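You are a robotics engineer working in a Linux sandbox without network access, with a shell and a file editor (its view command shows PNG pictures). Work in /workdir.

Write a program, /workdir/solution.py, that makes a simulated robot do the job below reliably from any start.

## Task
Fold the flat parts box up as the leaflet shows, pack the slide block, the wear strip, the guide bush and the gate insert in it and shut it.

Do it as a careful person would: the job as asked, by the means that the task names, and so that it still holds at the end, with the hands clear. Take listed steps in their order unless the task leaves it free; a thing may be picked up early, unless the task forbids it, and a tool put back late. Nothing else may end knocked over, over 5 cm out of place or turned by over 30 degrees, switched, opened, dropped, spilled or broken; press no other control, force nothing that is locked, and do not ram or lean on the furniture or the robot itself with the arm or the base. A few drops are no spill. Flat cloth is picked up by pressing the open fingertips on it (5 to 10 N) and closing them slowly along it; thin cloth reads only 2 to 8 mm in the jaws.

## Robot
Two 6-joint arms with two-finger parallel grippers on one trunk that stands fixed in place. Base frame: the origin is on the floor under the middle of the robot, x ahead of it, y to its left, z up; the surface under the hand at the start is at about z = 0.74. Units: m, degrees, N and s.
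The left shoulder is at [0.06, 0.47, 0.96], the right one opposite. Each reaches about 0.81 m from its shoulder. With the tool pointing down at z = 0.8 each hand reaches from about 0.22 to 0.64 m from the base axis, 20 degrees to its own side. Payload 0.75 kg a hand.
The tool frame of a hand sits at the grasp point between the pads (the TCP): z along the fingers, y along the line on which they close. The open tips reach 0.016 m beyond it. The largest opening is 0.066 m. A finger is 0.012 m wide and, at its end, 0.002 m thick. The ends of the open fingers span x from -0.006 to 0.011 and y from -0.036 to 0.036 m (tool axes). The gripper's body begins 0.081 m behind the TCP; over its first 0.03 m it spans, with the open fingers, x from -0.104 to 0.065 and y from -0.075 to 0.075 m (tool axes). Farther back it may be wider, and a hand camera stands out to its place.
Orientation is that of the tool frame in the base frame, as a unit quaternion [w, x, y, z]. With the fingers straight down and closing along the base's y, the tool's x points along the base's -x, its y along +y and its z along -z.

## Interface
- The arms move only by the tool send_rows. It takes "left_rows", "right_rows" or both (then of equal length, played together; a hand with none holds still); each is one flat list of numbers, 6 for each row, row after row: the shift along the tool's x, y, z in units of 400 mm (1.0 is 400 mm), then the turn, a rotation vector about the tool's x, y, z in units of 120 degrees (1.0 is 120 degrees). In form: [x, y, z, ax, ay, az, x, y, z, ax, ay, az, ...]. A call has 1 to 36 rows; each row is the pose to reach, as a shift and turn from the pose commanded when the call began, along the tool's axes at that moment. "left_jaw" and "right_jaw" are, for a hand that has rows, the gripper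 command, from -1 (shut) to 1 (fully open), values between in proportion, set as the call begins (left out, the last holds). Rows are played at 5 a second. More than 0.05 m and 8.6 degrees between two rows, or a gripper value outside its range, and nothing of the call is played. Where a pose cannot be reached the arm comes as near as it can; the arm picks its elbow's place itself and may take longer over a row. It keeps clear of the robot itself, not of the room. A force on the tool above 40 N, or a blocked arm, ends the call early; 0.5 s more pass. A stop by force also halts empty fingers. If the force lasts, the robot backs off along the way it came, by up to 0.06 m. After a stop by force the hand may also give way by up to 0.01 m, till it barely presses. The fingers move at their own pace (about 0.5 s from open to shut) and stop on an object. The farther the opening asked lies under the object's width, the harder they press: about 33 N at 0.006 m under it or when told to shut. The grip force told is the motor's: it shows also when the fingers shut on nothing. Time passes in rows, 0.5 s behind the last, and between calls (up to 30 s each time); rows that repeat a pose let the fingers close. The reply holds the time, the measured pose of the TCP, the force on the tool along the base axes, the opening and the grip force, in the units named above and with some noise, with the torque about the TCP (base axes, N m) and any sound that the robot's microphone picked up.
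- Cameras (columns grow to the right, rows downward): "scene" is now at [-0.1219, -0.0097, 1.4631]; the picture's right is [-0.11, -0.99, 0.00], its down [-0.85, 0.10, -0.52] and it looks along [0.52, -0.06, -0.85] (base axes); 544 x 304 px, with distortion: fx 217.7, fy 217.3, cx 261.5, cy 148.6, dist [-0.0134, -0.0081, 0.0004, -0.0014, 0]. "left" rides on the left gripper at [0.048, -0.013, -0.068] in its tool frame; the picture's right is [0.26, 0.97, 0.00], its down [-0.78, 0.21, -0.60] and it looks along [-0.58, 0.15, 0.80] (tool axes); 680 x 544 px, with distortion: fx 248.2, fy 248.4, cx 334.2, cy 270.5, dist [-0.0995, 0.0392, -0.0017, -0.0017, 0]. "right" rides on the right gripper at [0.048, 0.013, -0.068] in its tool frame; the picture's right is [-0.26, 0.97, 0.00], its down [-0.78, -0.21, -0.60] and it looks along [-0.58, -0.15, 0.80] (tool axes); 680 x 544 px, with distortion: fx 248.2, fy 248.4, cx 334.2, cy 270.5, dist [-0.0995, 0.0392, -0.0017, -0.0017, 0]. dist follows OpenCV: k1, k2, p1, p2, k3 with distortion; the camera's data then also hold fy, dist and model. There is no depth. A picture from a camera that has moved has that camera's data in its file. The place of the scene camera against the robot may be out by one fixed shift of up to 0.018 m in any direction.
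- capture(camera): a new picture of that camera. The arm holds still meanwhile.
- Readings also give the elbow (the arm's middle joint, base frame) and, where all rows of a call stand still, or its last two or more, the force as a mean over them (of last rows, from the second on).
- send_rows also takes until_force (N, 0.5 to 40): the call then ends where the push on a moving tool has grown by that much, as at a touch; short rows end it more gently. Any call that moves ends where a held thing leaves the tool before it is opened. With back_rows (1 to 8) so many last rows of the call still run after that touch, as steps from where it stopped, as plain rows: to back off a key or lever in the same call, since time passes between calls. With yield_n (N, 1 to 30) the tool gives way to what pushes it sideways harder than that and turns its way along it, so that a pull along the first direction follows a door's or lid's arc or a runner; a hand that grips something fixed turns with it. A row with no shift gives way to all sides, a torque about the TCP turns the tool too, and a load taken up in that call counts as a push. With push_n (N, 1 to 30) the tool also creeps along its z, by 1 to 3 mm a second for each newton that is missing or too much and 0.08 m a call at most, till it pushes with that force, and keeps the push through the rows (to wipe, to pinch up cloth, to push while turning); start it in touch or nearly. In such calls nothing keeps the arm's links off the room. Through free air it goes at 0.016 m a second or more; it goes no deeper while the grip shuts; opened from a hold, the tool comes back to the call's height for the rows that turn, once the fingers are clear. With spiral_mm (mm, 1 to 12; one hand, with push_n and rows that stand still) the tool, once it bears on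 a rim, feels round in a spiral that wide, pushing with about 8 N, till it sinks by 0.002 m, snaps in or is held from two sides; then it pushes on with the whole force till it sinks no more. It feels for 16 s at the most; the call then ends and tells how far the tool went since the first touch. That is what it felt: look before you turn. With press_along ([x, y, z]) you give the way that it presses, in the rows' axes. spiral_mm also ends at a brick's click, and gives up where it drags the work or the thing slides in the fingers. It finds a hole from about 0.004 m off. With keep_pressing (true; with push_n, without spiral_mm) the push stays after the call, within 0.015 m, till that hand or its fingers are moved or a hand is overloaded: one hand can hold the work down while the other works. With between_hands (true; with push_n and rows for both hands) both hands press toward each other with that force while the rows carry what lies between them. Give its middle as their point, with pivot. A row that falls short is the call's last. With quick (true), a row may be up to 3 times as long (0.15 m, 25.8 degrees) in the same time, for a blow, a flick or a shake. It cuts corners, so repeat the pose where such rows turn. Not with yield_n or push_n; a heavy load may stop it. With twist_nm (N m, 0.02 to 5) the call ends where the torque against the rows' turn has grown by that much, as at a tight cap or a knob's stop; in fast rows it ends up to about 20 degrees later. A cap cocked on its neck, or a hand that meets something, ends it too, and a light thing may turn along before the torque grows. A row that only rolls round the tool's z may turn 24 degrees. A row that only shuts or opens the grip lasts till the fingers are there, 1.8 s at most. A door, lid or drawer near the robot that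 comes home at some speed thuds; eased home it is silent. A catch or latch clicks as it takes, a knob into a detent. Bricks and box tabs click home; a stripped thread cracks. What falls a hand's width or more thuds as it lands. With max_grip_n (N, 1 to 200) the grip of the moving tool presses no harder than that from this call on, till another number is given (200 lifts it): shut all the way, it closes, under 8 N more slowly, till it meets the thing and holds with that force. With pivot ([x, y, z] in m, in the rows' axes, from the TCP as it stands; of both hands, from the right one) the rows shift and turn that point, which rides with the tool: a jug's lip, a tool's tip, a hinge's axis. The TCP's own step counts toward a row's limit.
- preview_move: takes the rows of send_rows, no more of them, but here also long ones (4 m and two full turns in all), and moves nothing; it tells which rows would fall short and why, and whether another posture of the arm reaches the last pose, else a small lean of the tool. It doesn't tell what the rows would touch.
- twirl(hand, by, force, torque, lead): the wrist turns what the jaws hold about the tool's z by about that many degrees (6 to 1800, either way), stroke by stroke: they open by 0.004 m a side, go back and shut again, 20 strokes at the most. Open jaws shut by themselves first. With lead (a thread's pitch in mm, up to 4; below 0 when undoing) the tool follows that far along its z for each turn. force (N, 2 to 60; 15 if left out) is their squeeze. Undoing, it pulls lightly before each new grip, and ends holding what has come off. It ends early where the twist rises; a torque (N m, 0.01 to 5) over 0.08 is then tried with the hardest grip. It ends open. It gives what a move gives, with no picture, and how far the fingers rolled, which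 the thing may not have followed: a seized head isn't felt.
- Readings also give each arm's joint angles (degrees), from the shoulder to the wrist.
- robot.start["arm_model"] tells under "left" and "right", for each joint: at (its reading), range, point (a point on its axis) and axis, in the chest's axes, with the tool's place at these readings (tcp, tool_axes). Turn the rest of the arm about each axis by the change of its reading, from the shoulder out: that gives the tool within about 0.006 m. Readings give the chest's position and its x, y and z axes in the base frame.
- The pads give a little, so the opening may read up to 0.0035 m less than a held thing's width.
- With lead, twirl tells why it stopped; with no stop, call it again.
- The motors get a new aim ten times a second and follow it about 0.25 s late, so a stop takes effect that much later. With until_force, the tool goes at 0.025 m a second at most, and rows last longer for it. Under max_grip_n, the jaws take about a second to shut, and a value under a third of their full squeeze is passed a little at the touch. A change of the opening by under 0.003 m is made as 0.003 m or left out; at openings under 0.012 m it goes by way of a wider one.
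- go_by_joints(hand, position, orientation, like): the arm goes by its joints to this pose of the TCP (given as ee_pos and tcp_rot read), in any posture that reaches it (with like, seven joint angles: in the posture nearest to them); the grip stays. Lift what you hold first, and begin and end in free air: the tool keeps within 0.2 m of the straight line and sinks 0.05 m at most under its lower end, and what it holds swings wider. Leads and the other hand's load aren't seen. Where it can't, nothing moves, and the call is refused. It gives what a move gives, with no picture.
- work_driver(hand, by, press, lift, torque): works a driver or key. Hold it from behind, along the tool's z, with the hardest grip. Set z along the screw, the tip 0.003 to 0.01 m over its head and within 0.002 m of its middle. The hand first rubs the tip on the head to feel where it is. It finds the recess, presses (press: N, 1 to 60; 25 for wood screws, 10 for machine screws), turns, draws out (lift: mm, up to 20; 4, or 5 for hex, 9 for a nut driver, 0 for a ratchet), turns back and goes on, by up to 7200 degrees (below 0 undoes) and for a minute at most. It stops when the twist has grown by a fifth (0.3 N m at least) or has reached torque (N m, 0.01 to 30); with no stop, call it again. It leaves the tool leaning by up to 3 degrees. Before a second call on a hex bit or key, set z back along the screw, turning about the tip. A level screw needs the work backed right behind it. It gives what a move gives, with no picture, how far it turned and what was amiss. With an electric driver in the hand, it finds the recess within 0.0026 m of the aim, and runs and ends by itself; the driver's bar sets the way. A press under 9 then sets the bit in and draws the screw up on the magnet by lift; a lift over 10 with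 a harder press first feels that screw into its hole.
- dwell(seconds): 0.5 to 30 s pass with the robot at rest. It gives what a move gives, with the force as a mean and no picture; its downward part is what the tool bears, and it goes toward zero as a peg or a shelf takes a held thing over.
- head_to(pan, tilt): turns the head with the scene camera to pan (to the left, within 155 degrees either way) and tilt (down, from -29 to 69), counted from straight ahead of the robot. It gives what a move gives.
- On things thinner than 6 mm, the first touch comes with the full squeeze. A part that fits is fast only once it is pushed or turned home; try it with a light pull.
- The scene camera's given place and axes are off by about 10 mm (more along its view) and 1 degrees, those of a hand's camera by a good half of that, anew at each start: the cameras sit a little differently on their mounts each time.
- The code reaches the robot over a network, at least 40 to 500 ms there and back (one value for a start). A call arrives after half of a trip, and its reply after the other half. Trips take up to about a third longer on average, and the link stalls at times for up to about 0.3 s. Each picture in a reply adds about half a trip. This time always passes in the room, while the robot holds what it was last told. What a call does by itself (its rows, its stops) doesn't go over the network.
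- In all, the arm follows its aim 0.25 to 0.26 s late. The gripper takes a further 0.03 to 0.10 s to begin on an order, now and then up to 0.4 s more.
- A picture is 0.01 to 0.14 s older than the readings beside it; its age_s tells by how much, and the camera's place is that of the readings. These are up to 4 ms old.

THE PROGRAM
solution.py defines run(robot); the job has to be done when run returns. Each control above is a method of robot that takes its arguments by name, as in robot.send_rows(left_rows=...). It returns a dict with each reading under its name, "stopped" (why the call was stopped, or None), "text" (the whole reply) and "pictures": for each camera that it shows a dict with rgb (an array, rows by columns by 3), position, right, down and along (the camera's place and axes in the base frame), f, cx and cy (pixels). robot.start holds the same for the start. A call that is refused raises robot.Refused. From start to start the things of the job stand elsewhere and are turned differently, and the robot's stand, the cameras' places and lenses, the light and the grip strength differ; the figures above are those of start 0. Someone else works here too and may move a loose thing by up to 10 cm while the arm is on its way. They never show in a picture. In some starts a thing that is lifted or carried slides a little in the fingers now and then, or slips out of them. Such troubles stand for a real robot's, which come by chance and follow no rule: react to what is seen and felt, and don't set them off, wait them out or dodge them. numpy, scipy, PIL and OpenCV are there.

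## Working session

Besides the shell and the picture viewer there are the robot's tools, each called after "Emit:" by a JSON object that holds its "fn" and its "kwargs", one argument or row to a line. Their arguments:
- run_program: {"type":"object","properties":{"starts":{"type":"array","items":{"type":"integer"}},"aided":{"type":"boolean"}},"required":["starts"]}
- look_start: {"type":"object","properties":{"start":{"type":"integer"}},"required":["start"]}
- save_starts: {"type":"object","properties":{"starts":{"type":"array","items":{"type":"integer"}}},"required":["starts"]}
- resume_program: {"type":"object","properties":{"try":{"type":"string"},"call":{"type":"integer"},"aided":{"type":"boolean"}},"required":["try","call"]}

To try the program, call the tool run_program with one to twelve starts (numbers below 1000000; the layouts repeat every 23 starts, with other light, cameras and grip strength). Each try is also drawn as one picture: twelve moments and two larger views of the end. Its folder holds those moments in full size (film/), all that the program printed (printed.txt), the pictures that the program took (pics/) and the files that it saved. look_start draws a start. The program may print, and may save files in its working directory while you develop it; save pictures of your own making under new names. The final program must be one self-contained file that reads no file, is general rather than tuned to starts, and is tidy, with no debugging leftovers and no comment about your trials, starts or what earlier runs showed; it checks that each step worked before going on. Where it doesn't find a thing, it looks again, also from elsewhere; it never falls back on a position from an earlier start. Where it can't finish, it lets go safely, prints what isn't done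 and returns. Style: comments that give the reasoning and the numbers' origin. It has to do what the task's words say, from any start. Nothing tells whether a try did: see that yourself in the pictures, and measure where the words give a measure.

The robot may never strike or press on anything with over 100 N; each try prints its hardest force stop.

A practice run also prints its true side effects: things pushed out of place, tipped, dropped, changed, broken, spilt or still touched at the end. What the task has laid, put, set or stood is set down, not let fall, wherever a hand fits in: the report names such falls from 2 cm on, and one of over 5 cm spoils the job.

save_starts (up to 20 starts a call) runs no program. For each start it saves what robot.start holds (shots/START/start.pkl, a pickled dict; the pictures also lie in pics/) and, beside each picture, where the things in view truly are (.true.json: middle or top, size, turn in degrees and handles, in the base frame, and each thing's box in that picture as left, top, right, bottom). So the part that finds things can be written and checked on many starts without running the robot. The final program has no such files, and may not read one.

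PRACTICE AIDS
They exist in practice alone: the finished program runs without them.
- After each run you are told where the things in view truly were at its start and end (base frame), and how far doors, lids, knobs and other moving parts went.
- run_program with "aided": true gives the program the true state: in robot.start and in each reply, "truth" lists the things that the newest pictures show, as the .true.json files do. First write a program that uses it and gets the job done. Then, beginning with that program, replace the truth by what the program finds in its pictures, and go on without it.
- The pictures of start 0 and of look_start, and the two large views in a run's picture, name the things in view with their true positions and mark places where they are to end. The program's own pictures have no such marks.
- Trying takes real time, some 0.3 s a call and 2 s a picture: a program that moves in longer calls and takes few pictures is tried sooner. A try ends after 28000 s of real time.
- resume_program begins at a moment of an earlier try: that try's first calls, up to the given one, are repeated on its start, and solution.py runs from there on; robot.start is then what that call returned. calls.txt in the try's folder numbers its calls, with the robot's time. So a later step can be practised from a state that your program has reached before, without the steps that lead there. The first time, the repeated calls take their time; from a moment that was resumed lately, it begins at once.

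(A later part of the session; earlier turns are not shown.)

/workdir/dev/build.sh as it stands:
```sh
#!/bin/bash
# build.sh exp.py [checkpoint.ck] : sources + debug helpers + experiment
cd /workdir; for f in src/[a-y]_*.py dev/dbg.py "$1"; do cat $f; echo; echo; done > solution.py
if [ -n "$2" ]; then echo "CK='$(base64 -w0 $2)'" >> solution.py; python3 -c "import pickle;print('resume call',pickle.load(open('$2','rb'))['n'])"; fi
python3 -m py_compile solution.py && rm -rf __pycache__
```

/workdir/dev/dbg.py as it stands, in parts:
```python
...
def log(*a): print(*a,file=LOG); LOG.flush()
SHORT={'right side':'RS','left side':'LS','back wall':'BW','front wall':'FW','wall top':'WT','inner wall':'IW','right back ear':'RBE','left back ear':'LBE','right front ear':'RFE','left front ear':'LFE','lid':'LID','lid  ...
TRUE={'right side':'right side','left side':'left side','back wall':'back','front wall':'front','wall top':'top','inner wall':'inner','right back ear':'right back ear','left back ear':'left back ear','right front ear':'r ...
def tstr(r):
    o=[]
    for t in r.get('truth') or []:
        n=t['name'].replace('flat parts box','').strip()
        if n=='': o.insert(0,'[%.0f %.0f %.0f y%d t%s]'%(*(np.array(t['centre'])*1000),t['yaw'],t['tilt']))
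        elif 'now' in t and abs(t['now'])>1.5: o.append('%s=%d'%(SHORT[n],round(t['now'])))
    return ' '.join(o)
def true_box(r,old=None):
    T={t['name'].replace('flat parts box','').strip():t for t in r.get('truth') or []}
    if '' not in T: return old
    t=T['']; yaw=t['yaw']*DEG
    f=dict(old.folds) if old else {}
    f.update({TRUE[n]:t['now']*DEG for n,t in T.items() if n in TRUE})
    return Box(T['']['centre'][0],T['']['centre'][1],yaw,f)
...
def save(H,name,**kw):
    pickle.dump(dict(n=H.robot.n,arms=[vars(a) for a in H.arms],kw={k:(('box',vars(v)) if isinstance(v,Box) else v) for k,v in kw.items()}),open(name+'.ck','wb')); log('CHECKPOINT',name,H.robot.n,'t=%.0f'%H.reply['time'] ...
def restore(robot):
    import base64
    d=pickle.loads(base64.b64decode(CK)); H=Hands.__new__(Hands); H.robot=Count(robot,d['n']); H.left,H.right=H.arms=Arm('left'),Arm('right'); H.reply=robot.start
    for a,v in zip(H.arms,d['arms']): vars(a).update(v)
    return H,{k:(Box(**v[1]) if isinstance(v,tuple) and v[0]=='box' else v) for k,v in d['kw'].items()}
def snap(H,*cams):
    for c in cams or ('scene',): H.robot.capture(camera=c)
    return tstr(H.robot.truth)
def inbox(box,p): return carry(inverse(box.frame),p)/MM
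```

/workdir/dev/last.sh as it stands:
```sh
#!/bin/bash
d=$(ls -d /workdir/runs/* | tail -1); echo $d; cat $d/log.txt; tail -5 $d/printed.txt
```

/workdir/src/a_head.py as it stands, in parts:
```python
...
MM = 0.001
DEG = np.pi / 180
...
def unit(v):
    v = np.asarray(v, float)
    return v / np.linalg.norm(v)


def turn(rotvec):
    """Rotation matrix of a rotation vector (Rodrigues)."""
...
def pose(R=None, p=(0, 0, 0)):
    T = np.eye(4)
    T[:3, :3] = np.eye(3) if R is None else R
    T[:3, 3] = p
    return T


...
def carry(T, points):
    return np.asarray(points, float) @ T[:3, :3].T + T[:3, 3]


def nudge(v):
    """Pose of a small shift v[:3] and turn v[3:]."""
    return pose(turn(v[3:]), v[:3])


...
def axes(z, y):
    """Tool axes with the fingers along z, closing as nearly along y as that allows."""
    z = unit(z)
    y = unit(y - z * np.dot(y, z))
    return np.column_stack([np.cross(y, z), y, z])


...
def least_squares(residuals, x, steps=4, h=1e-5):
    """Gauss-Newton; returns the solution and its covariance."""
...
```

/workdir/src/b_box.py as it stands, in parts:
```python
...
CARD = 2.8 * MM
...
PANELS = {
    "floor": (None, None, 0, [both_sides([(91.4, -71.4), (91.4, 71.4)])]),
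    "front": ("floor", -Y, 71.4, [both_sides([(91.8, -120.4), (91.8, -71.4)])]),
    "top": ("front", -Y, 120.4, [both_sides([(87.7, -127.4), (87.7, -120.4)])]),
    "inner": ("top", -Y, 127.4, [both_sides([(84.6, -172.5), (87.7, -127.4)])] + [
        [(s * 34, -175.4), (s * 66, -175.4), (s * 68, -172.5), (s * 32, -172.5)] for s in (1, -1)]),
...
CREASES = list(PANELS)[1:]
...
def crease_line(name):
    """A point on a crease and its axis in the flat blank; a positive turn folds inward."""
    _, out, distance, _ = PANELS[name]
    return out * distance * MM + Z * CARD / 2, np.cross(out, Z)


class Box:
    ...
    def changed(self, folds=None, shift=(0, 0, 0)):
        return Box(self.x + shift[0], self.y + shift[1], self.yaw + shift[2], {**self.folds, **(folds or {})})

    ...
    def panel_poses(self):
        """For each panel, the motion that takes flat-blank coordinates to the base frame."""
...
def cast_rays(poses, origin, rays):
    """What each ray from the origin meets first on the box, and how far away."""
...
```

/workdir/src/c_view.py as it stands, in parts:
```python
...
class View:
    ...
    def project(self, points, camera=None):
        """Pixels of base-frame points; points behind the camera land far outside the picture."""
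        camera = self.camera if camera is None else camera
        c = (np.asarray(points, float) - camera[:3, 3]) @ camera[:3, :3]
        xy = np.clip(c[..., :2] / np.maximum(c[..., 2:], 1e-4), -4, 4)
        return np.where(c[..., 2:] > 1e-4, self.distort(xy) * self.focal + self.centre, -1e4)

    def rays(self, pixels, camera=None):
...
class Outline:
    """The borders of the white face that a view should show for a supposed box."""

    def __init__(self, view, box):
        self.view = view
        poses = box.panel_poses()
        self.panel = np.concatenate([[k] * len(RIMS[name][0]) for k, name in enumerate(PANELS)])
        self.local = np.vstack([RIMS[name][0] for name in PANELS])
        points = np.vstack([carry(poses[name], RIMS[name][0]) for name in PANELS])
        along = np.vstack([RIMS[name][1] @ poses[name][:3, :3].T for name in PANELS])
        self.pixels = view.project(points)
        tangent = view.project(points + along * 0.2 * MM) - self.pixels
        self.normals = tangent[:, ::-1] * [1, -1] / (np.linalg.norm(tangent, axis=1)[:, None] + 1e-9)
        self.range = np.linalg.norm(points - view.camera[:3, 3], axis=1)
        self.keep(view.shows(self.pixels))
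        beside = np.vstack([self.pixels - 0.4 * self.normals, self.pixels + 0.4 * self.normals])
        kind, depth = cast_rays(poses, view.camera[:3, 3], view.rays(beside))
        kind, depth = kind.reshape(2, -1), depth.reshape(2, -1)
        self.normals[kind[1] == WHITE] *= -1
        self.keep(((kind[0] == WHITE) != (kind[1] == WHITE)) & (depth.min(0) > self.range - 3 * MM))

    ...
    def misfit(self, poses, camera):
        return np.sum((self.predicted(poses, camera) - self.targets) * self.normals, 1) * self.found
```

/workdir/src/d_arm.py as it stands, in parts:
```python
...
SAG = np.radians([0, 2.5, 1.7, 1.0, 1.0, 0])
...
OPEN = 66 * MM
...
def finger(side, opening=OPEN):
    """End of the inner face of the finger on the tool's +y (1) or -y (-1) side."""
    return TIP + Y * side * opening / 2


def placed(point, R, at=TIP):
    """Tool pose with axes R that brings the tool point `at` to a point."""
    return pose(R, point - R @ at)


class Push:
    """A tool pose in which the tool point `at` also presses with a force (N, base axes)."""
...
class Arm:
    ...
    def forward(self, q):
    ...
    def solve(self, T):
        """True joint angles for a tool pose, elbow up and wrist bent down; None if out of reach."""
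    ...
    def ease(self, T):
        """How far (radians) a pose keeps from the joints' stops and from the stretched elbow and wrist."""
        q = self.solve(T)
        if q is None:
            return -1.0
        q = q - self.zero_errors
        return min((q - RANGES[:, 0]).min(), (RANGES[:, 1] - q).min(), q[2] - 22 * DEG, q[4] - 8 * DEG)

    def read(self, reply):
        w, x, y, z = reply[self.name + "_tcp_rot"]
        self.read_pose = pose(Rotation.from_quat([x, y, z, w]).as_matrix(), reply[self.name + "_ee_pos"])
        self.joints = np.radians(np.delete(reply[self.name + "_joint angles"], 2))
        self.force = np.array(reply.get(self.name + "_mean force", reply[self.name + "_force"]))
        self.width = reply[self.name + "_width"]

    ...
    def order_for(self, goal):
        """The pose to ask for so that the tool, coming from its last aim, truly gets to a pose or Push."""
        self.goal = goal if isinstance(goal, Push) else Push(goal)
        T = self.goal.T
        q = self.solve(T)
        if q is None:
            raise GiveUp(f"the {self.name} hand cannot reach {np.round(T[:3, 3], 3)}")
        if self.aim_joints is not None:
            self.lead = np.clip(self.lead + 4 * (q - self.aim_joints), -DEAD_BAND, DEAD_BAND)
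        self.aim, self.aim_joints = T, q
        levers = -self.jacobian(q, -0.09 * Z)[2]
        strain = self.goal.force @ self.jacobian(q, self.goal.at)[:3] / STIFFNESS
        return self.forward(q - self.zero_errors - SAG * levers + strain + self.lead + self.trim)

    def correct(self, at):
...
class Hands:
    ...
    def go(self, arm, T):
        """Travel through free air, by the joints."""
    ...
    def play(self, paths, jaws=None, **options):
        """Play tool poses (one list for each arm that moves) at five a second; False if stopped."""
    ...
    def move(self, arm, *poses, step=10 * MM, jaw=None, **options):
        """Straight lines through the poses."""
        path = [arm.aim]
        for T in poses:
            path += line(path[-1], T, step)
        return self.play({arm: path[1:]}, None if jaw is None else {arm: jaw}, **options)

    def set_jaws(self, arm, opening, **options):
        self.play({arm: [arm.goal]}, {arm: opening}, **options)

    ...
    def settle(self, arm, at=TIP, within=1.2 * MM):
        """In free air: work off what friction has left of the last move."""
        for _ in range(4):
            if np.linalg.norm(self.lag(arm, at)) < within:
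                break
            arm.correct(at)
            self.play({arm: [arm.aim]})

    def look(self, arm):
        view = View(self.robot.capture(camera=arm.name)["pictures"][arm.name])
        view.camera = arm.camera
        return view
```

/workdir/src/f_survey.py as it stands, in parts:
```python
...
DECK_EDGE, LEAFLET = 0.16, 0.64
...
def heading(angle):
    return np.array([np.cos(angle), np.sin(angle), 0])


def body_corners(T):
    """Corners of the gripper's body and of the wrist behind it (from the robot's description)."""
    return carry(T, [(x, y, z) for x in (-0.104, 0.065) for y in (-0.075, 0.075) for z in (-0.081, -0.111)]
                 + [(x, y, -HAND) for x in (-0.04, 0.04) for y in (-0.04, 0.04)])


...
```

```bash
cd /workdir
cat > src/g_follow.py <<'E'
def refine(views, box, free, reaches=(8, 5, 3, 2), slack=10 * MM):
    """Fit the box's place and the named creases to the white borders in the views."""
    spread = np.r_[slack, slack, slack / 0.15, [10 * DEG] * len(free), np.tile([0.7 * MM] * 3 + [0.25 * DEG] * 3, len(views))]
    x = np.zeros(len(spread))

    def unpack(x):
        folds = {name: box.folds[name] + change for name, change in zip(free, x[3:])}
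        return box.changed(folds, x[:3]), [c @ nudge(n) for c, n in zip(cameras, x[3 + len(free):].reshape(-1, 6))]

    def misfits(x):
        moved, nudged = unpack(x)
        poses = moved.panel_poses()
        return np.concatenate([o.misfit(poses, c) for o, c in zip(outlines, nudged)])

    cameras = [view.camera for view in views]
    for reach in reaches:
        moved, nudged = unpack(x)
        outlines = [Outline(view, moved, camera) for view, camera in zip(views, nudged)]
        for outline in outlines:
            outline.snap(reach)
        for _ in range(2):
            # Neighbouring border points share their errors, so each counts as a 2 px measurement.
            weights = 0.5 / np.hypot(1, misfits(x) * 3 / reach)
            x, covariance = least_squares(lambda x: np.r_[misfits(x) * weights, x / spread], x, 1)
    moved, _ = unpack(x)
    good = np.concatenate([o.found for o in outlines]) & (np.abs(misfits(x)) < 1.2)
    moved.fit = good.mean() if len(good) > 30 else 0.0
    moved.doubt = dict(zip(free, np.sqrt(np.diag(covariance))[3:]))
    moved.outlines = outlines  #DBG
    return moved
E
python3 - <<'E'
p='src/c_view.py'; s=open(p).read()
s=s.replace('''    def __init__(self, view, box):
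        self.view = view
''','''    def __init__(self, view, box, camera=None):
        self.view = view
        camera = view.camera if camera is None else camera
''')
s=s.replace("self.pixels = view.project(points)","self.pixels = view.project(points, camera)").replace("view.project(points + along * 0.2 * MM)","view.project(points + along * 0.2 * MM, camera)")
s=s.replace("points - view.camera[:3, 3], axis=1","points - camera[:3, 3], axis=1").replace("cast_rays(poses, view.camera[:3, 3], view.rays(beside))","cast_rays(poses, camera[:3, 3], view.rays(beside, camera))")
open(p,'w').write(s)
p='dev/dbg.py'; s=open(p).read()
s=s.replace("(('box',vars(v)) if","(('box',dict(x=v.x,y=v.y,yaw=v.yaw,folds=v.folds)) if")
s+='''
def bstr(b): return '[%.1f %.1f y%.1f] '%(b.x/MM,b.y/MM,b.yaw/DEG)+' '.join('%s=%d'%(SHORT[k],round(b.folds[n]/DEG)) for k,n in TRUE.items() if abs(b.folds[n])>1.5*DEG)
NV=[0]
def keep(H,v,box=None):
    NV[0]+=1; pickle.dump(dict(rgb=v.rgb,focal=v.focal,centre=v.centre,dist=v.dist,camera=v.camera,truth=H.robot.truth.get('truth'),box=box and dict(x=box.x,y=box.y,yaw=box.yaw,folds=box.folds)),open('view%03d.pkl'%H.robot.n,'wb'))
def overview(H,a,box,at=(0,.05,0),height=.2):
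    target=carry(box.frame,at); best=None
    for roll in np.radians(np.arange(0,360,30)):
        R=axes(-Z,heading(roll)); T=placed(target-R@turn(-Y*22*DEG)@Z*(height+.084),R,a.mount[:3,3])
        if a.ease(T)>.1 and body_corners(T)[:,0].min()>DECK_EDGE:
            c=np.abs(a.solve(T)-a.joints).max()
            if best is None or c<best[0]: best=(c,T)
    H.go(a,best[1]); H.set_jaws(a,OPEN,max_grip_n=200); return H.look(a)
def cheat(H,a,box,**k):
    v=overview(H,a,box,**k); keep(H,v,box); t=true_box(H.robot.truth,box)
    off=getattr(cheat,'off',None)
    b=box.changed(t.folds) if off is None or t is box else t.changed(shift=off)
    b=refine([v],b,[n for n in CREASES if abs(b.folds[n])>2*DEG],reaches=(12,8,5,3,2))
    if off is None: cheat.off=(b.x-t.x,b.y-t.y,0)
    log('  seen',bstr(b),'fit %.2f'%b.fit,'| true',tstr(H.robot.truth)); return b
'''
open(p,'w').write(s)
E
cat > /tmp/lib.py <<'E'
class Fork:
    """Finger A pins the card at a point while finger B is moved about it."""
    def __init__(s,H,a,A,Bs,N=18):
        s.H,s.a,s.A,s.N=H,a,A,N
        s.s=max((1,-1),key=lambda k:min(a.ease(s.push(B,k).T) for B in Bs))
    def push(s,B,k=None,f=None,fb=0,w=None):
        k=k or s.s; e=unit(B-s.A); w=w or np.linalg.norm(B-s.A); f=s.N if f is None else f
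        R=axes(-Z+e*e[2],e*k); heel=2*MM*(e[2]>0)
        pt=finger(-k,w+2*heel)
        return Push(placed(s.A-unit(e*[1,1,0])*heel,R,pt),-Z*(f+fb),(pt*f+finger(k,w)*fb)/(f+fb+1e-9))
    def rep(s,t,box):
        a=s.a; log(t,'A',inbox(box,carry(a.tool,finger(-s.s,a.width))),'B',inbox(box,carry(a.tool,finger(s.s,a.width))),'w %.1f g %.1f'%(a.width/MM,s.H.reply[a.name+'_grasp_force']),a.force,snap(s.H,a.name))
def raised(T,h): return pose(None,Z*h)@T
def crease_frame(box,name,along):
    P=box.panel_poses()[PANELS[name][0]]; point,axis=crease_line(name)
    return carry(P,point+np.abs(axis)*along+Z*CARD/2),P[:3,:3]@PANELS[name][1]
def lift_fold(H,a,box,name,L,along,d=12*MM,N=18,NB=4,grip=16,top=45*DEG,wend=14*MM,steps=(0,4,9,15,22,29),extra=9):
    c,out=crease_frame(box,name,along); A=c-out*d
    B=lambda phi,w: A+(out*np.cos(phi)+Z*np.sin(phi))*w
    p0=-np.arctan(CARD/OPEN); F=Fork(H,a,A,[B(p0,OPEN),B(top,.02)],N)
    T=F.push(B(p0,OPEN)).T
    H.go(a,raised(T,.07)); H.move(a,raised(T,.006),jaw=OPEN); H.settle(a)
    H.play({a:[T,F.push(B(p0,OPEN),f=N/2,fb=NB/2),F.push(B(p0,OPEN),fb=NB)]})
    w=L+d
    H.play({a:[F.push(B(p0,w),fb=NB)]*2},{a:w-extra*MM},max_grip_n=grip); w=a.width
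    H.play({a:[F.push(B(p*DEG,w)) for p in steps]}); F.rep('lift',box); w=a.width
    if H.reply[a.name+'_grasp_force']>3:
        phi=steps[-1]*DEG
        H.play({a:[F.push(B(p*DEG,w)) for p in (35,40)]}); phi=40*DEG
        for w in np.linspace(w,wend,6)[1:]:
            phi=min(phi+3*DEG,top)
            H.play({a:[F.push(B(phi,w))]},{a:w},max_grip_n=25); F.rep('close',box)
        for w in (.03,.045): H.play({a:[F.push(B(phi,w),f=6)]},{a:w})
    H.move(a,pose(None,-a.aim[:3,2]*.03+Z*.05)@a.aim,jaw=OPEN)
E
cat > /tmp/exp1.py <<'E'
def run(robot):
    H,kw=restore(robot); box=kw['box']; a=H.right
    box=cheat(H,a,box)
    lift_fold(H,a,box,'left side',49.3*MM,0); box=cheat(H,a,box)
    lift_fold(H,a,box,'right side',49.3*MM,0,top=42*DEG); box=cheat(H,a,box,at=(0,.15,0))
    lift_fold(H,a,box,'right wing',40.8*MM,.2,d=20*MM,top=42*DEG); box=cheat(H,a,box,at=(0,.15,0))
E
cat /tmp/lib.py /tmp/exp1.py > /tmp/exp.py
dev/build.sh /tmp/exp.py runs/016_start0/cal.ck
```

```text
resume call 59
```

Emit:
{"fn": "resume_program", "kwargs": {
  "try": "016_start0",
  "call": 59,
  "aided": true
}}

```text
start 0: the program crashed; ended at 152 s after 44 calls; force stops 1, the hardest at 47 N; side effects: rb lid is still touched; rb right dust is still touched; picture: runs/021_start0/film.png
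truly, at the start (base frame, m): flat parts box middle [0.352, -0.146, 0.741], turned -98.0 degrees; slide block middle [0.473, 0.059, 0.761], turned 160.0 degrees; flat parts box inside top [0.354, -0.146, 0.743], turned -98.0 degrees; wear strip middle [0.417, 0.172, 0.76], turned 160.0 degrees; guide bush middle [0.387, 0.091, 0.761], turned 160.0 degrees; gate insert middle [0.503, 0.14, 0.76], turned 160.0 degrees; flat parts box right side middle [0.336, -0.261, 0.741], turned to 0.0 degrees (shut 90.0, open 0.0); flat parts box back wall middle [0.448, -0.159, 0.741], turned to -0.0 degrees (shut 90.0, open 0.0); flat parts box right back ear middle [0.431, -0.274, 0.741], turned to 0.0 degrees (shut 90.0, open 0.0); flat parts box front wall middle [0.257, -0.132, 0.741], turned to -0.0 degrees (shut 90.0, open 0.0); flat parts box right front ear middle [0.239, -0.247, 0.741], turned to -0.0 degrees (shut 90.0, open 0.0); grey kit board middle [0.449, 0.123, 0.746], turned 160.0 degrees; flat parts box wall top middle [0.23, -0.128, 0.741], turned to -0.0 degrees (shut 90.0, open 0.0); flat parts box left side middle [0.369, -0.031, 0.741], turned to 0.0 degrees (shut 90.0, open 0.0); flat parts box lid middle [0.538, -0.172, 0.741], turned to 0.0 degrees (shut 90.0, open 0.0); flat parts box right lid wing middle [0.526, -0.277, 0.741], turned to 0.0 degrees (shut 90.0, open 0.0)
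truly, at the end (base frame, m): flat parts box middle [0.356, -0.133, 0.742], turned -98.0 degrees; slide block middle [0.473, 0.059, 0.761], turned 160.0 degrees; flat parts box inside top [0.358, -0.133, 0.743], turned -98.0 degrees; wear strip middle [0.417, 0.172, 0.76], turned 160.0 degrees; guide bush middle [0.387, 0.091, 0.761], turned 160.0 degrees; gate insert middle [0.503, 0.14, 0.76], turned 160.0 degrees; flat parts box right lid wing middle [0.53, -0.26, 0.753], turned to 40.0 degrees (shut 90.0, open 0.0); flat parts box lid middle [0.542, -0.16, 0.741], turned to 0.1 degrees (shut 90.0, open 0.0); flat parts box right back ear middle [0.435, -0.26, 0.75], turned to 0.3 degrees (shut 90.0, open 0.0); flat parts box lid flap middle [0.627, -0.172, 0.741], turned to 0.2 degrees (shut 90.0, open 0.0); flat parts box back wall middle [0.452, -0.147, 0.742], turned to -0.1 degrees (shut 90.0, open 0.0); flat parts box left lid wing middle [0.56, -0.056, 0.742], turned to 0.3 degrees (shut 90.0, open 0.0); flat parts box right side middle [0.34, -0.247, 0.75], turned to 20.2 degrees (shut 90.0, open 0.0); flat parts box left back ear middle [0.468, -0.032, 0.742], turned to 0.3 degrees (shut 90.0, open 0.0); box leaflet middle [0.779, -0.185, 0.873], turned -99.0 degrees; flat parts box left side middle [0.373, -0.018, 0.742], turned to 1.3 degrees (shut 90.0, open 0.0)
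truly, parts that move: flat parts box right side turns from 90 (shut) to 0 (open) degrees: 0 at the start, 0 to 49 on the way, 20.2 at the end; flat parts box back wall turns from 90 (shut) to 0 (open) degrees: -0 at the start, -0.1 to 0.4 on the way, -0.1 at the end; flat parts box right back ear turns from 90 (shut) to 0 (open) degrees: 0 at the start, 0 to 0.3 on the way, 0.3 at the end; flat parts box front wall turns from 90 (shut) to 0 (open) degrees: -0 at the start, -0 to 0.9 on the way, 0.3 at the end; flat parts box right front ear turns from 90 (shut) to 0 (open) degrees: -0 at the start, -0 to 0.3 on the way, 0.1 at the end; flat parts box wall top turns from 90 (shut) to 0 (open) degrees: -0 at the start, -0.2 to -0 on the way, -0.2 at the end; flat parts box left side turns from 90 (shut) to 0 (open) degrees: 0 at the start, 0 to 1.3 on the way, 1.3 at the end; flat parts box lid turns from 90 (shut) to 0 (open) degrees: 0 at the start, -0.6 to 0.1 on the way, 0.1 at the end
Traceback (most recent call last):
  File "solution.py", line 921, in run
    lift_fold(H,a,box,'right wing',40.8*MM,.2,d=20*MM,top=42*DEG); box=cheat(H,a,box,at=(0,.15,0))
    ~~~~~~~~~^^^^^^^^^^^^^^^^^^^^^^^^^^^^^^^^^^^^^^^^^^^^^^^^^^^^
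  File "solution.py", line 910, in lift_fold
    H.play({a:[F.push(B(p*DEG,w)) for p in (35,40)]}); phi=40*DEG
    ~~~~~~^^^^^^^^^^^^^^^^^^^^^^^^^^^^^^^^^^^^^^^^^^^
  File "solution.py", line 504, in play
    order = arm.order_for(path[min(k, len(path) - 1)])
  File "solution.py", line 443, in order_for
    raise GiveUp(f"the {self.name} hand cannot reach {np.round(T[:3, 3], 3)}")
<run_path>.GiveUp: the right hand cannot reach [ 0.5 -0.2  0.8]
```

```bash
cd /workdir; dev/last.sh
```

```text
/workdir/runs/021_start0
  seen [344.8 -144.4 y-98.0]  fit 0.99 | true [352 -146 741 y-98 t0]
lift A [-79.   -1.6   3.3] B [-124.2   -4.1   26.9] w 51.1 g 0.0 [5.8 7.6 8.6] [352 -151 741 y-97 t0]
  seen [342.8 -155.1 y-96.6]  fit 0.99 | true [351 -157 742 y-97 t0]
lift A [81.6 -0.6  3.1] B [131.8  -0.5  29.4] w 56.7 g 12.5 [ -5.4 -11.4  28.3] [350 -158 741 y-97 t0] RS=37
close A [84.5 -1.3  3.9] B [120.3  -2.3  34.1] w 46.9 g 0.0 [4.3 5.4 5. ] [352 -151 741 y-98 t0] RS=20
close A [82.1 -0.2  3.2] B [109.7  -1.5  25.8] w 35.7 g 0.1 [ -3.7 -10.2  29.3] [353 -148 741 y-98 t0] RS=20
close A [82.3 -0.2  3.3] B [102.7  -1.3  19.7] w 26.2 g 0.0 [-10.4 -18.5  31.4] [353 -148 741 y-98 t0] RS=20
close A [81.1  0.   3.2] B [95.2 -0.7 14.6] w 18.2 g 0.0 [ -9.2 -17.9  31.7] [353 -147 741 y-98 t0] RS=20
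close A [80.4 -0.2  3.1] B [88.3 -0.7  9.4] w 10.1 g 0.0 [ -8.4 -16.5  32.4] [353 -147 741 y-98 t0] RS=20
  seen [349.4 -130.5 y-98.1] RS=17 fit 1.00 | true [357 -132 741 y-98 t0] RS=20
lift A [ 68.  199.8   2.7] B [118.2 200.3  26. ] w 55.3 g 9.4 [-11.4 -12.2  27.1] [356 -133 742 y-98 t0] RW=40 RS=20
  File "solution.py", line 504, in play
    order = arm.order_for(path[min(k, len(path) - 1)])
  File "solution.py", line 443, in order_for
    raise GiveUp(f"the {self.name} hand cannot reach {np.round(T[:3, 3], 3)}")
<run_path>.GiveUp: the right hand cannot reach [ 0.5 -0.2  0.8]
```

```bash
cd /workdir; python3 - <<'E'
p='src/d_arm.py'; s=open(p).read()
s=s.replace('''        return self.forward(q - self.zero_errors - SAG * levers + strain + self.lead + self.trim)
''','''        # Pressing down takes the arm's weight off its joints, and with it part of their friction.
        lead = self.lead * np.clip(1 + self.goal.force[2] / 40, 0.5, 1)
        return self.forward(q - self.zero_errors - SAG * levers + strain + lead + self.trim)
''')
open(p,'w').write(s)
s=open('/tmp/lib.py').read()
s=s[:s.index('def lift_fold')]+'''
def stroke(H,a,box,name,L,along,N=20,NB=4,grip=12,top=40*DEG,wend=None,extra=9):
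    th=box.folds[name]; reach=L*np.cos(th)+CARD/2*np.sin(th); d=min(OPEN-3.5*MM-reach,25*MM)
    c,out=crease_frame(box,name,along); A=c-out*d
    B=lambda phi,w: A+(out*np.cos(phi)+Z*np.sin(phi))*w
    p0=-np.arctan(CARD/OPEN); F=Fork(H,a,A,[B(p0,OPEN),B(top,.02),B(top,.06)],N)
    T=F.push(B(p0,OPEN)).T
    H.go(a,raised(T,.07)); H.move(a,raised(T,.006),jaw=OPEN); H.settle(a)
    H.play({a:[T,F.push(B(p0,OPEN),f=N/2,fb=NB/2),F.push(B(p0,OPEN),fb=NB)]})
    w=reach+d
    H.play({a:[F.push(B(p0,w),fb=NB)]*2},{a:w-extra*MM},max_grip_n=grip); w=a.width;  F.rep('grip d=%.1f'%(d/MM),box)
    H.play({a:[F.push(B(p,w)) for p in np.linspace(p0,top,7)[1:]]}); F.rep('lift',box); w=a.width
    if wend:
        for w in np.linspace(w,wend,6)[1:]:
            H.play({a:[F.push(B(top,w))]},{a:w}); F.rep('close',box)
        for w in (.035,.05): H.play({a:[F.push(B(top,w),f=10)]},{a:w})
    H.play({a:[F.push(B(top,OPEN),f=5)]},{a:OPEN})
    H.move(a,pose(None,-a.aim[:3,2]*.02+Z*.05)@a.aim)
'''
open('/tmp/lib.py','w').write(s)
E
cat > /tmp/exp1.py <<'E'
def run(robot):
    H,kw=restore(robot); box=kw['box']; a=H.right
    box=cheat(H,a,box)
    for name in ('left side','right side'):
        for k in range(3):
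            stroke(H,a,box,name,49.3*MM,0,wend=18*MM if box.folds[name]>10*DEG else None); box=cheat(H,a,box)
            if box.folds[name]>55*DEG: break
E
cat /tmp/lib.py /tmp/exp1.py > /tmp/exp.py
dev/build.sh /tmp/exp.py runs/016_start0/cal.ck
```

```text
resume call 59
```

Emit:
{"fn": "resume_program", "kwargs": {
  "try": "016_start0",
  "call": 59,
  "aided": true
}}

```text
start 0: the program ran to its end; ended at 235 s after 118 calls; force stops 5, the hardest at 49 N; side effects: none; picture: runs/022_start0/film.png
truly, at the start (base frame, m): flat parts box middle [0.352, -0.146, 0.741], turned -98.0 degrees; slide block middle [0.473, 0.059, 0.761], turned 160.0 degrees; flat parts box inside top [0.354, -0.146, 0.743], turned -98.0 degrees; wear strip middle [0.417, 0.172, 0.76], turned 160.0 degrees; guide bush middle [0.387, 0.091, 0.761], turned 160.0 degrees; gate insert middle [0.503, 0.14, 0.76], turned 160.0 degrees; flat parts box right side middle [0.336, -0.261, 0.741], turned to 0.0 degrees (shut 90.0, open 0.0); flat parts box back wall middle [0.448, -0.159, 0.741], turned to -0.0 degrees (shut 90.0, open 0.0); flat parts box right back ear middle [0.431, -0.274, 0.741], turned to 0.0 degrees (shut 90.0, open 0.0); flat parts box front wall middle [0.257, -0.132, 0.741], turned to -0.0 degrees (shut 90.0, open 0.0); flat parts box right front ear middle [0.239, -0.247, 0.741], turned to -0.0 degrees (shut 90.0, open 0.0); grey kit board middle [0.449, 0.123, 0.746], turned 160.0 degrees; flat parts box wall top middle [0.23, -0.128, 0.741], turned to -0.0 degrees (shut 90.0, open 0.0); flat parts box left side middle [0.369, -0.031, 0.741], turned to 0.0 degrees (shut 90.0, open 0.0); flat parts box lid middle [0.538, -0.172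, 0.741], turned to 0.0 degrees (shut 90.0, open 0.0); flat parts box right lid wing middle [0.526, -0.277, 0.741], turned to 0.0 degrees (shut 90.0, open 0.0)
truly, at the end (base frame, m): flat parts box middle [0.361, -0.139, 0.741], turned -95.0 degrees; slide block middle [0.473, 0.059, 0.761], turned 160.0 degrees; flat parts box inside top [0.363, -0.14, 0.743], turned -95.0 degrees; wear strip middle [0.417, 0.172, 0.76], turned 160.0 degrees; guide bush middle [0.387, 0.091, 0.761], turned 160.0 degrees; gate insert middle [0.503, 0.14, 0.76], turned 160.0 degrees; flat parts box right back ear middle [0.449, -0.247, 0.764], turned to 0.1 degrees (shut 90.0, open 0.0); flat parts box back wall middle [0.457, -0.147, 0.741], turned to 0.0 degrees (shut 90.0, open 0.0); flat parts box lid middle [0.548, -0.155, 0.741], turned to -0.0 degrees (shut 90.0, open 0.0); flat parts box right side middle [0.353, -0.24, 0.764], turned to 68.0 degrees (shut 90.0, open 0.0); flat parts box right lid wing middle [0.543, -0.26, 0.742], turned to 0.1 degrees (shut 90.0, open 0.0); flat parts box left back ear middle [0.466, -0.036, 0.756], turned to -0.0 degrees (shut 90.0, open 0.0); flat parts box left lid wing middle [0.56, -0.05, 0.742], turned to 0.2 degrees (shut 90.0, open 0.0); flat parts box left side middle [0.371, -0.028, 0.756], turned to 35.1 degrees (shut 90.0, open 0.0); flat parts box lid flap middle [0.634, -0.162, 0.742], turned to 0.0 degrees (shut 90.0, open 0.0); flat parts box right front ear middle [0.256, -0.232, 0.764], turned to 0.0 degrees (shut 90.0, open 0.0)
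truly, parts that move: flat parts box right side turns from 90 (shut) to 0 (open) degrees: 0 at the start, 0 to 124.8 on the way, 68 at the end; flat parts box back wall turns from 90 (shut) to 0 (open) degrees: -0 at the start, -0 to 0.2 on the way, 0 at the end; flat parts box right back ear turns from 90 (shut) to 0 (open) degrees: 0 at the start, 0 to 0.1 on the way, 0.1 at the end; flat parts box front wall turns from 90 (shut) to 0 (open) degrees: -0 at the start, -0 to 1 on the way, 0.3 at the end; flat parts box right front ear turns from 90 (shut) to 0 (open) degrees: -0 at the start, -0 to 0.3 on the way, 0 at the end; flat parts box wall top turns from 90 (shut) to 0 (open) degrees: -0 at the start, -0.1 to -0 on the way, -0.1 at the end; flat parts box left side turns from 90 (shut) to 0 (open) degrees: 0 at the start, 0 to 72.3 on the way, 35.1 at the end; flat parts box lid turns from 90 (shut) to 0 (open) degrees: 0 at the start, -0.2 to 0 on the way, -0 at the end
```

```bash
cd /workdir; dev/last.sh
```

```text
/workdir/runs/022_start0
  seen [344.8 -144.4 y-98.0]  fit 0.99 | true [352 -146 741 y-98 t0]
grip d=13.2 A [-77.2  -0.7   2. ] B [-140.2   -0.6   -0.2] w 63.0 g 9.9 [-0.6 -1.7 25. ] [352 -146 741 y-98 t0]
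lift A [-76.   -0.5   3.6] B [-116.5   -4.8   35. ] w 51.4 g 0.1 [ 2.   2.3 14.7] [353 -148 741 y-97 t0] LS=5
  seen [344.8 -147.1 y-97.2] LS=4 fit 1.00 | true [353 -148 741 y-97 t0] LS=5
grip d=13.2 A [-78.   -0.7   1.9] B [-139.9   -0.5   -0.2] w 61.9 g 9.9 [ 3.5  3.9 22.4] [353 -148 741 y-97 t0] LS=6
lift A [-78.2   0.4   3.7] B [-119.2   -3.1   35.8] w 52.2 g 4.4 [ 2.3  5.7 10.3] [354 -154 741 y-96 t0] LS=52
  seen [345.4 -155.2 y-95.4] LS=19 fit 1.00 | true [353 -156 741 y-96 t0] LS=24
grip d=15.4 A [-75.   -0.9   1.8] B [-134.8   -0.4   -0.6] w 59.8 g 10.1 [ 2.7  2.8 25.8] [353 -156 741 y-96 t0] LS=24
lift A [-74.8  -0.2   3.7] B [-116.3   -5.    35.4] w 52.5 g 0.0 [ 3.   7.6 12.8] [353 -156 741 y-96 t0] LS=72
close A [-76.3  -1.7   4.1] B [-114.2   -4.9   34.3] w 48.6 g 7.1 [ 2.4  8.8 17. ] [353 -160 741 y-95 t0] LS=69
close A [-77.   -2.3   3.7] B [-113.1   -5.1   32.9] w 46.5 g 9.3 [ 5.2 12.2 20.4] [353 -164 741 y-95 t0] LS=66
close A [-76.6  -2.6   3.5] B [-112.6   -5.3   32.8] w 46.5 g 10.5 [ 1.8 12.9 22.1] [353 -164 741 y-95 t0] LS=66
close A [-76.4  -2.7   3.4] B [-112.3   -5.4   32.9] w 46.5 g 10.0 [ 5.6 13.7 23.7] [353 -164 741 y-95 t0] LS=66
close A [-76.1  -2.4   3.5] B [-111.9   -5.1   33. ] w 46.5 g 10.3 [ 2.1 12.6 24.2] [353 -165 741 y-95 t0] LS=66
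  seen [346.0 -174.6 y-94.0] LS=41 fit 0.99 | true [354 -176 741 y-94 t0] LS=36
grip d=13.2 A [79.8 -0.9  2.6] B [140.7  -0.5   0.6] w 60.9 g 9.6 [-2.9 -1.  22.4] [354 -176 741 y-94 t0] LS=36
lift A [78.8 -1.   3.4] B [123.7  -0.7  36.9] w 56.0 g 8.1 [ -2.6 -12.5  32.2] [354 -176 741 y-94 t0] RS=49 LS=36
  seen [345.8 -173.6 y-93.7] RS=18 LS=38 fit 0.99 | true [354 -175 741 y-94 t0] LS=36 RS=20
grip d=15.1 A [78.7 -0.6  2.5] B [136.8  -0.2   0.8] w 58.1 g 9.2 [-0.5  1.3 25.3] [353 -176 741 y-94 t0] RS=20 LS=36
lift A [77.7 -0.6  3.4] B [118.6  -2.4  33.5] w 50.8 g 0.1 [ -4.7 -12.6  29. ] [353 -176 741 y-94 t0] RS=70 LS=36
close A [79.7 -0.5  5.3] B [115.   -2.1  32.1] w 44.4 g 0.0 [2.7 2.9 0. ] [356 -162 742 y-95 t0] RS=34 LS=36
close A [77.8 -2.6  3.4] B [104.9  -4.   23.8] w 33.9 g 0.0 [ -6.5 -15.   26.4] [356 -161 741 y-95 t0] RS=34 LS=36
close A [77.9 -2.6  3.3] B [99.7 -3.9 19.6] w 27.3 g 0.2 [ -6.4 -15.6  27. ] [356 -161 741 y-95 t0] RS=34 LS=36
close A [77.4 -2.7  3.1] B [94.3 -3.7 15.6] w 21.0 g 0.1 [ -7.  -15.   27.9] [356 -161 741 y-95 t0] RS=34 LS=36
close A [77.1 -2.7  3.2] B [88.4 -3.4 11.6] w 14.0 g 0.0 [ -8.3 -17.3  29.8] [356 -161 741 y-95 t0] RS=34 LS=36
  seen [352.1 -147.1 y-94.9] RS=38 LS=38 fit 0.96 | true [360 -148 741 y-95 t0] RS=34 LS=36
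grip d=22.9 A [70.8 -0.7  2.7] B [130.   -0.2   0.7] w 59.2 g 8.8 [ 1.4  2.  19.6] [360 -149 741 y-95 t0] RS=35 LS=36
lift A [70.6 -1.1  3.4] B [111.6  -3.4  33.8] w 51.1 g 0.1 [ -3.1 -11.9  29.3] [360 -149 741 y-95 t0] RS=80 LS=36
close A [70.5 -1.   3.2] B [103.7  -2.8  28.3] w 41.6 g 0.1 [ -5.  -16.6  32.1] [360 -149 741 y-95 t0] RS=94 LS=36
close A [70.4 -1.   3.2] B [99.  -2.6 24.9] w 36.0 g 0.1 [ -4.  -14.3  33.5] [360 -149 741 y-95 t0] RS=101 LS=36
close A [70.2 -0.9  3.1] B [94.  -2.4 20.9] w 29.7 g 0.0 [ -7.9 -17.2  35.2] [360 -149 741 y-95 t0] RS=109 LS=36
close A [69.8 -0.9  3. ] B [87.1 -1.9 16. ] w 21.7 g 0.1 [ -6.7 -17.5  35.1] [360 -149 741 y-95 t0] RS=119 LS=36
close A [70.1 -1.1  3.7] B [84.6 -2.1 14.6] w 18.2 g 0.0 [-1.4  0.2  6.3] [360 -149 741 y-95 t0] RS=124 LS=36
  seen [355.0 -138.0 y-94.4] RS=68 LS=31 fit 0.93 | true [361 -139 741 y-95 t0] RS=68 LS=35
```

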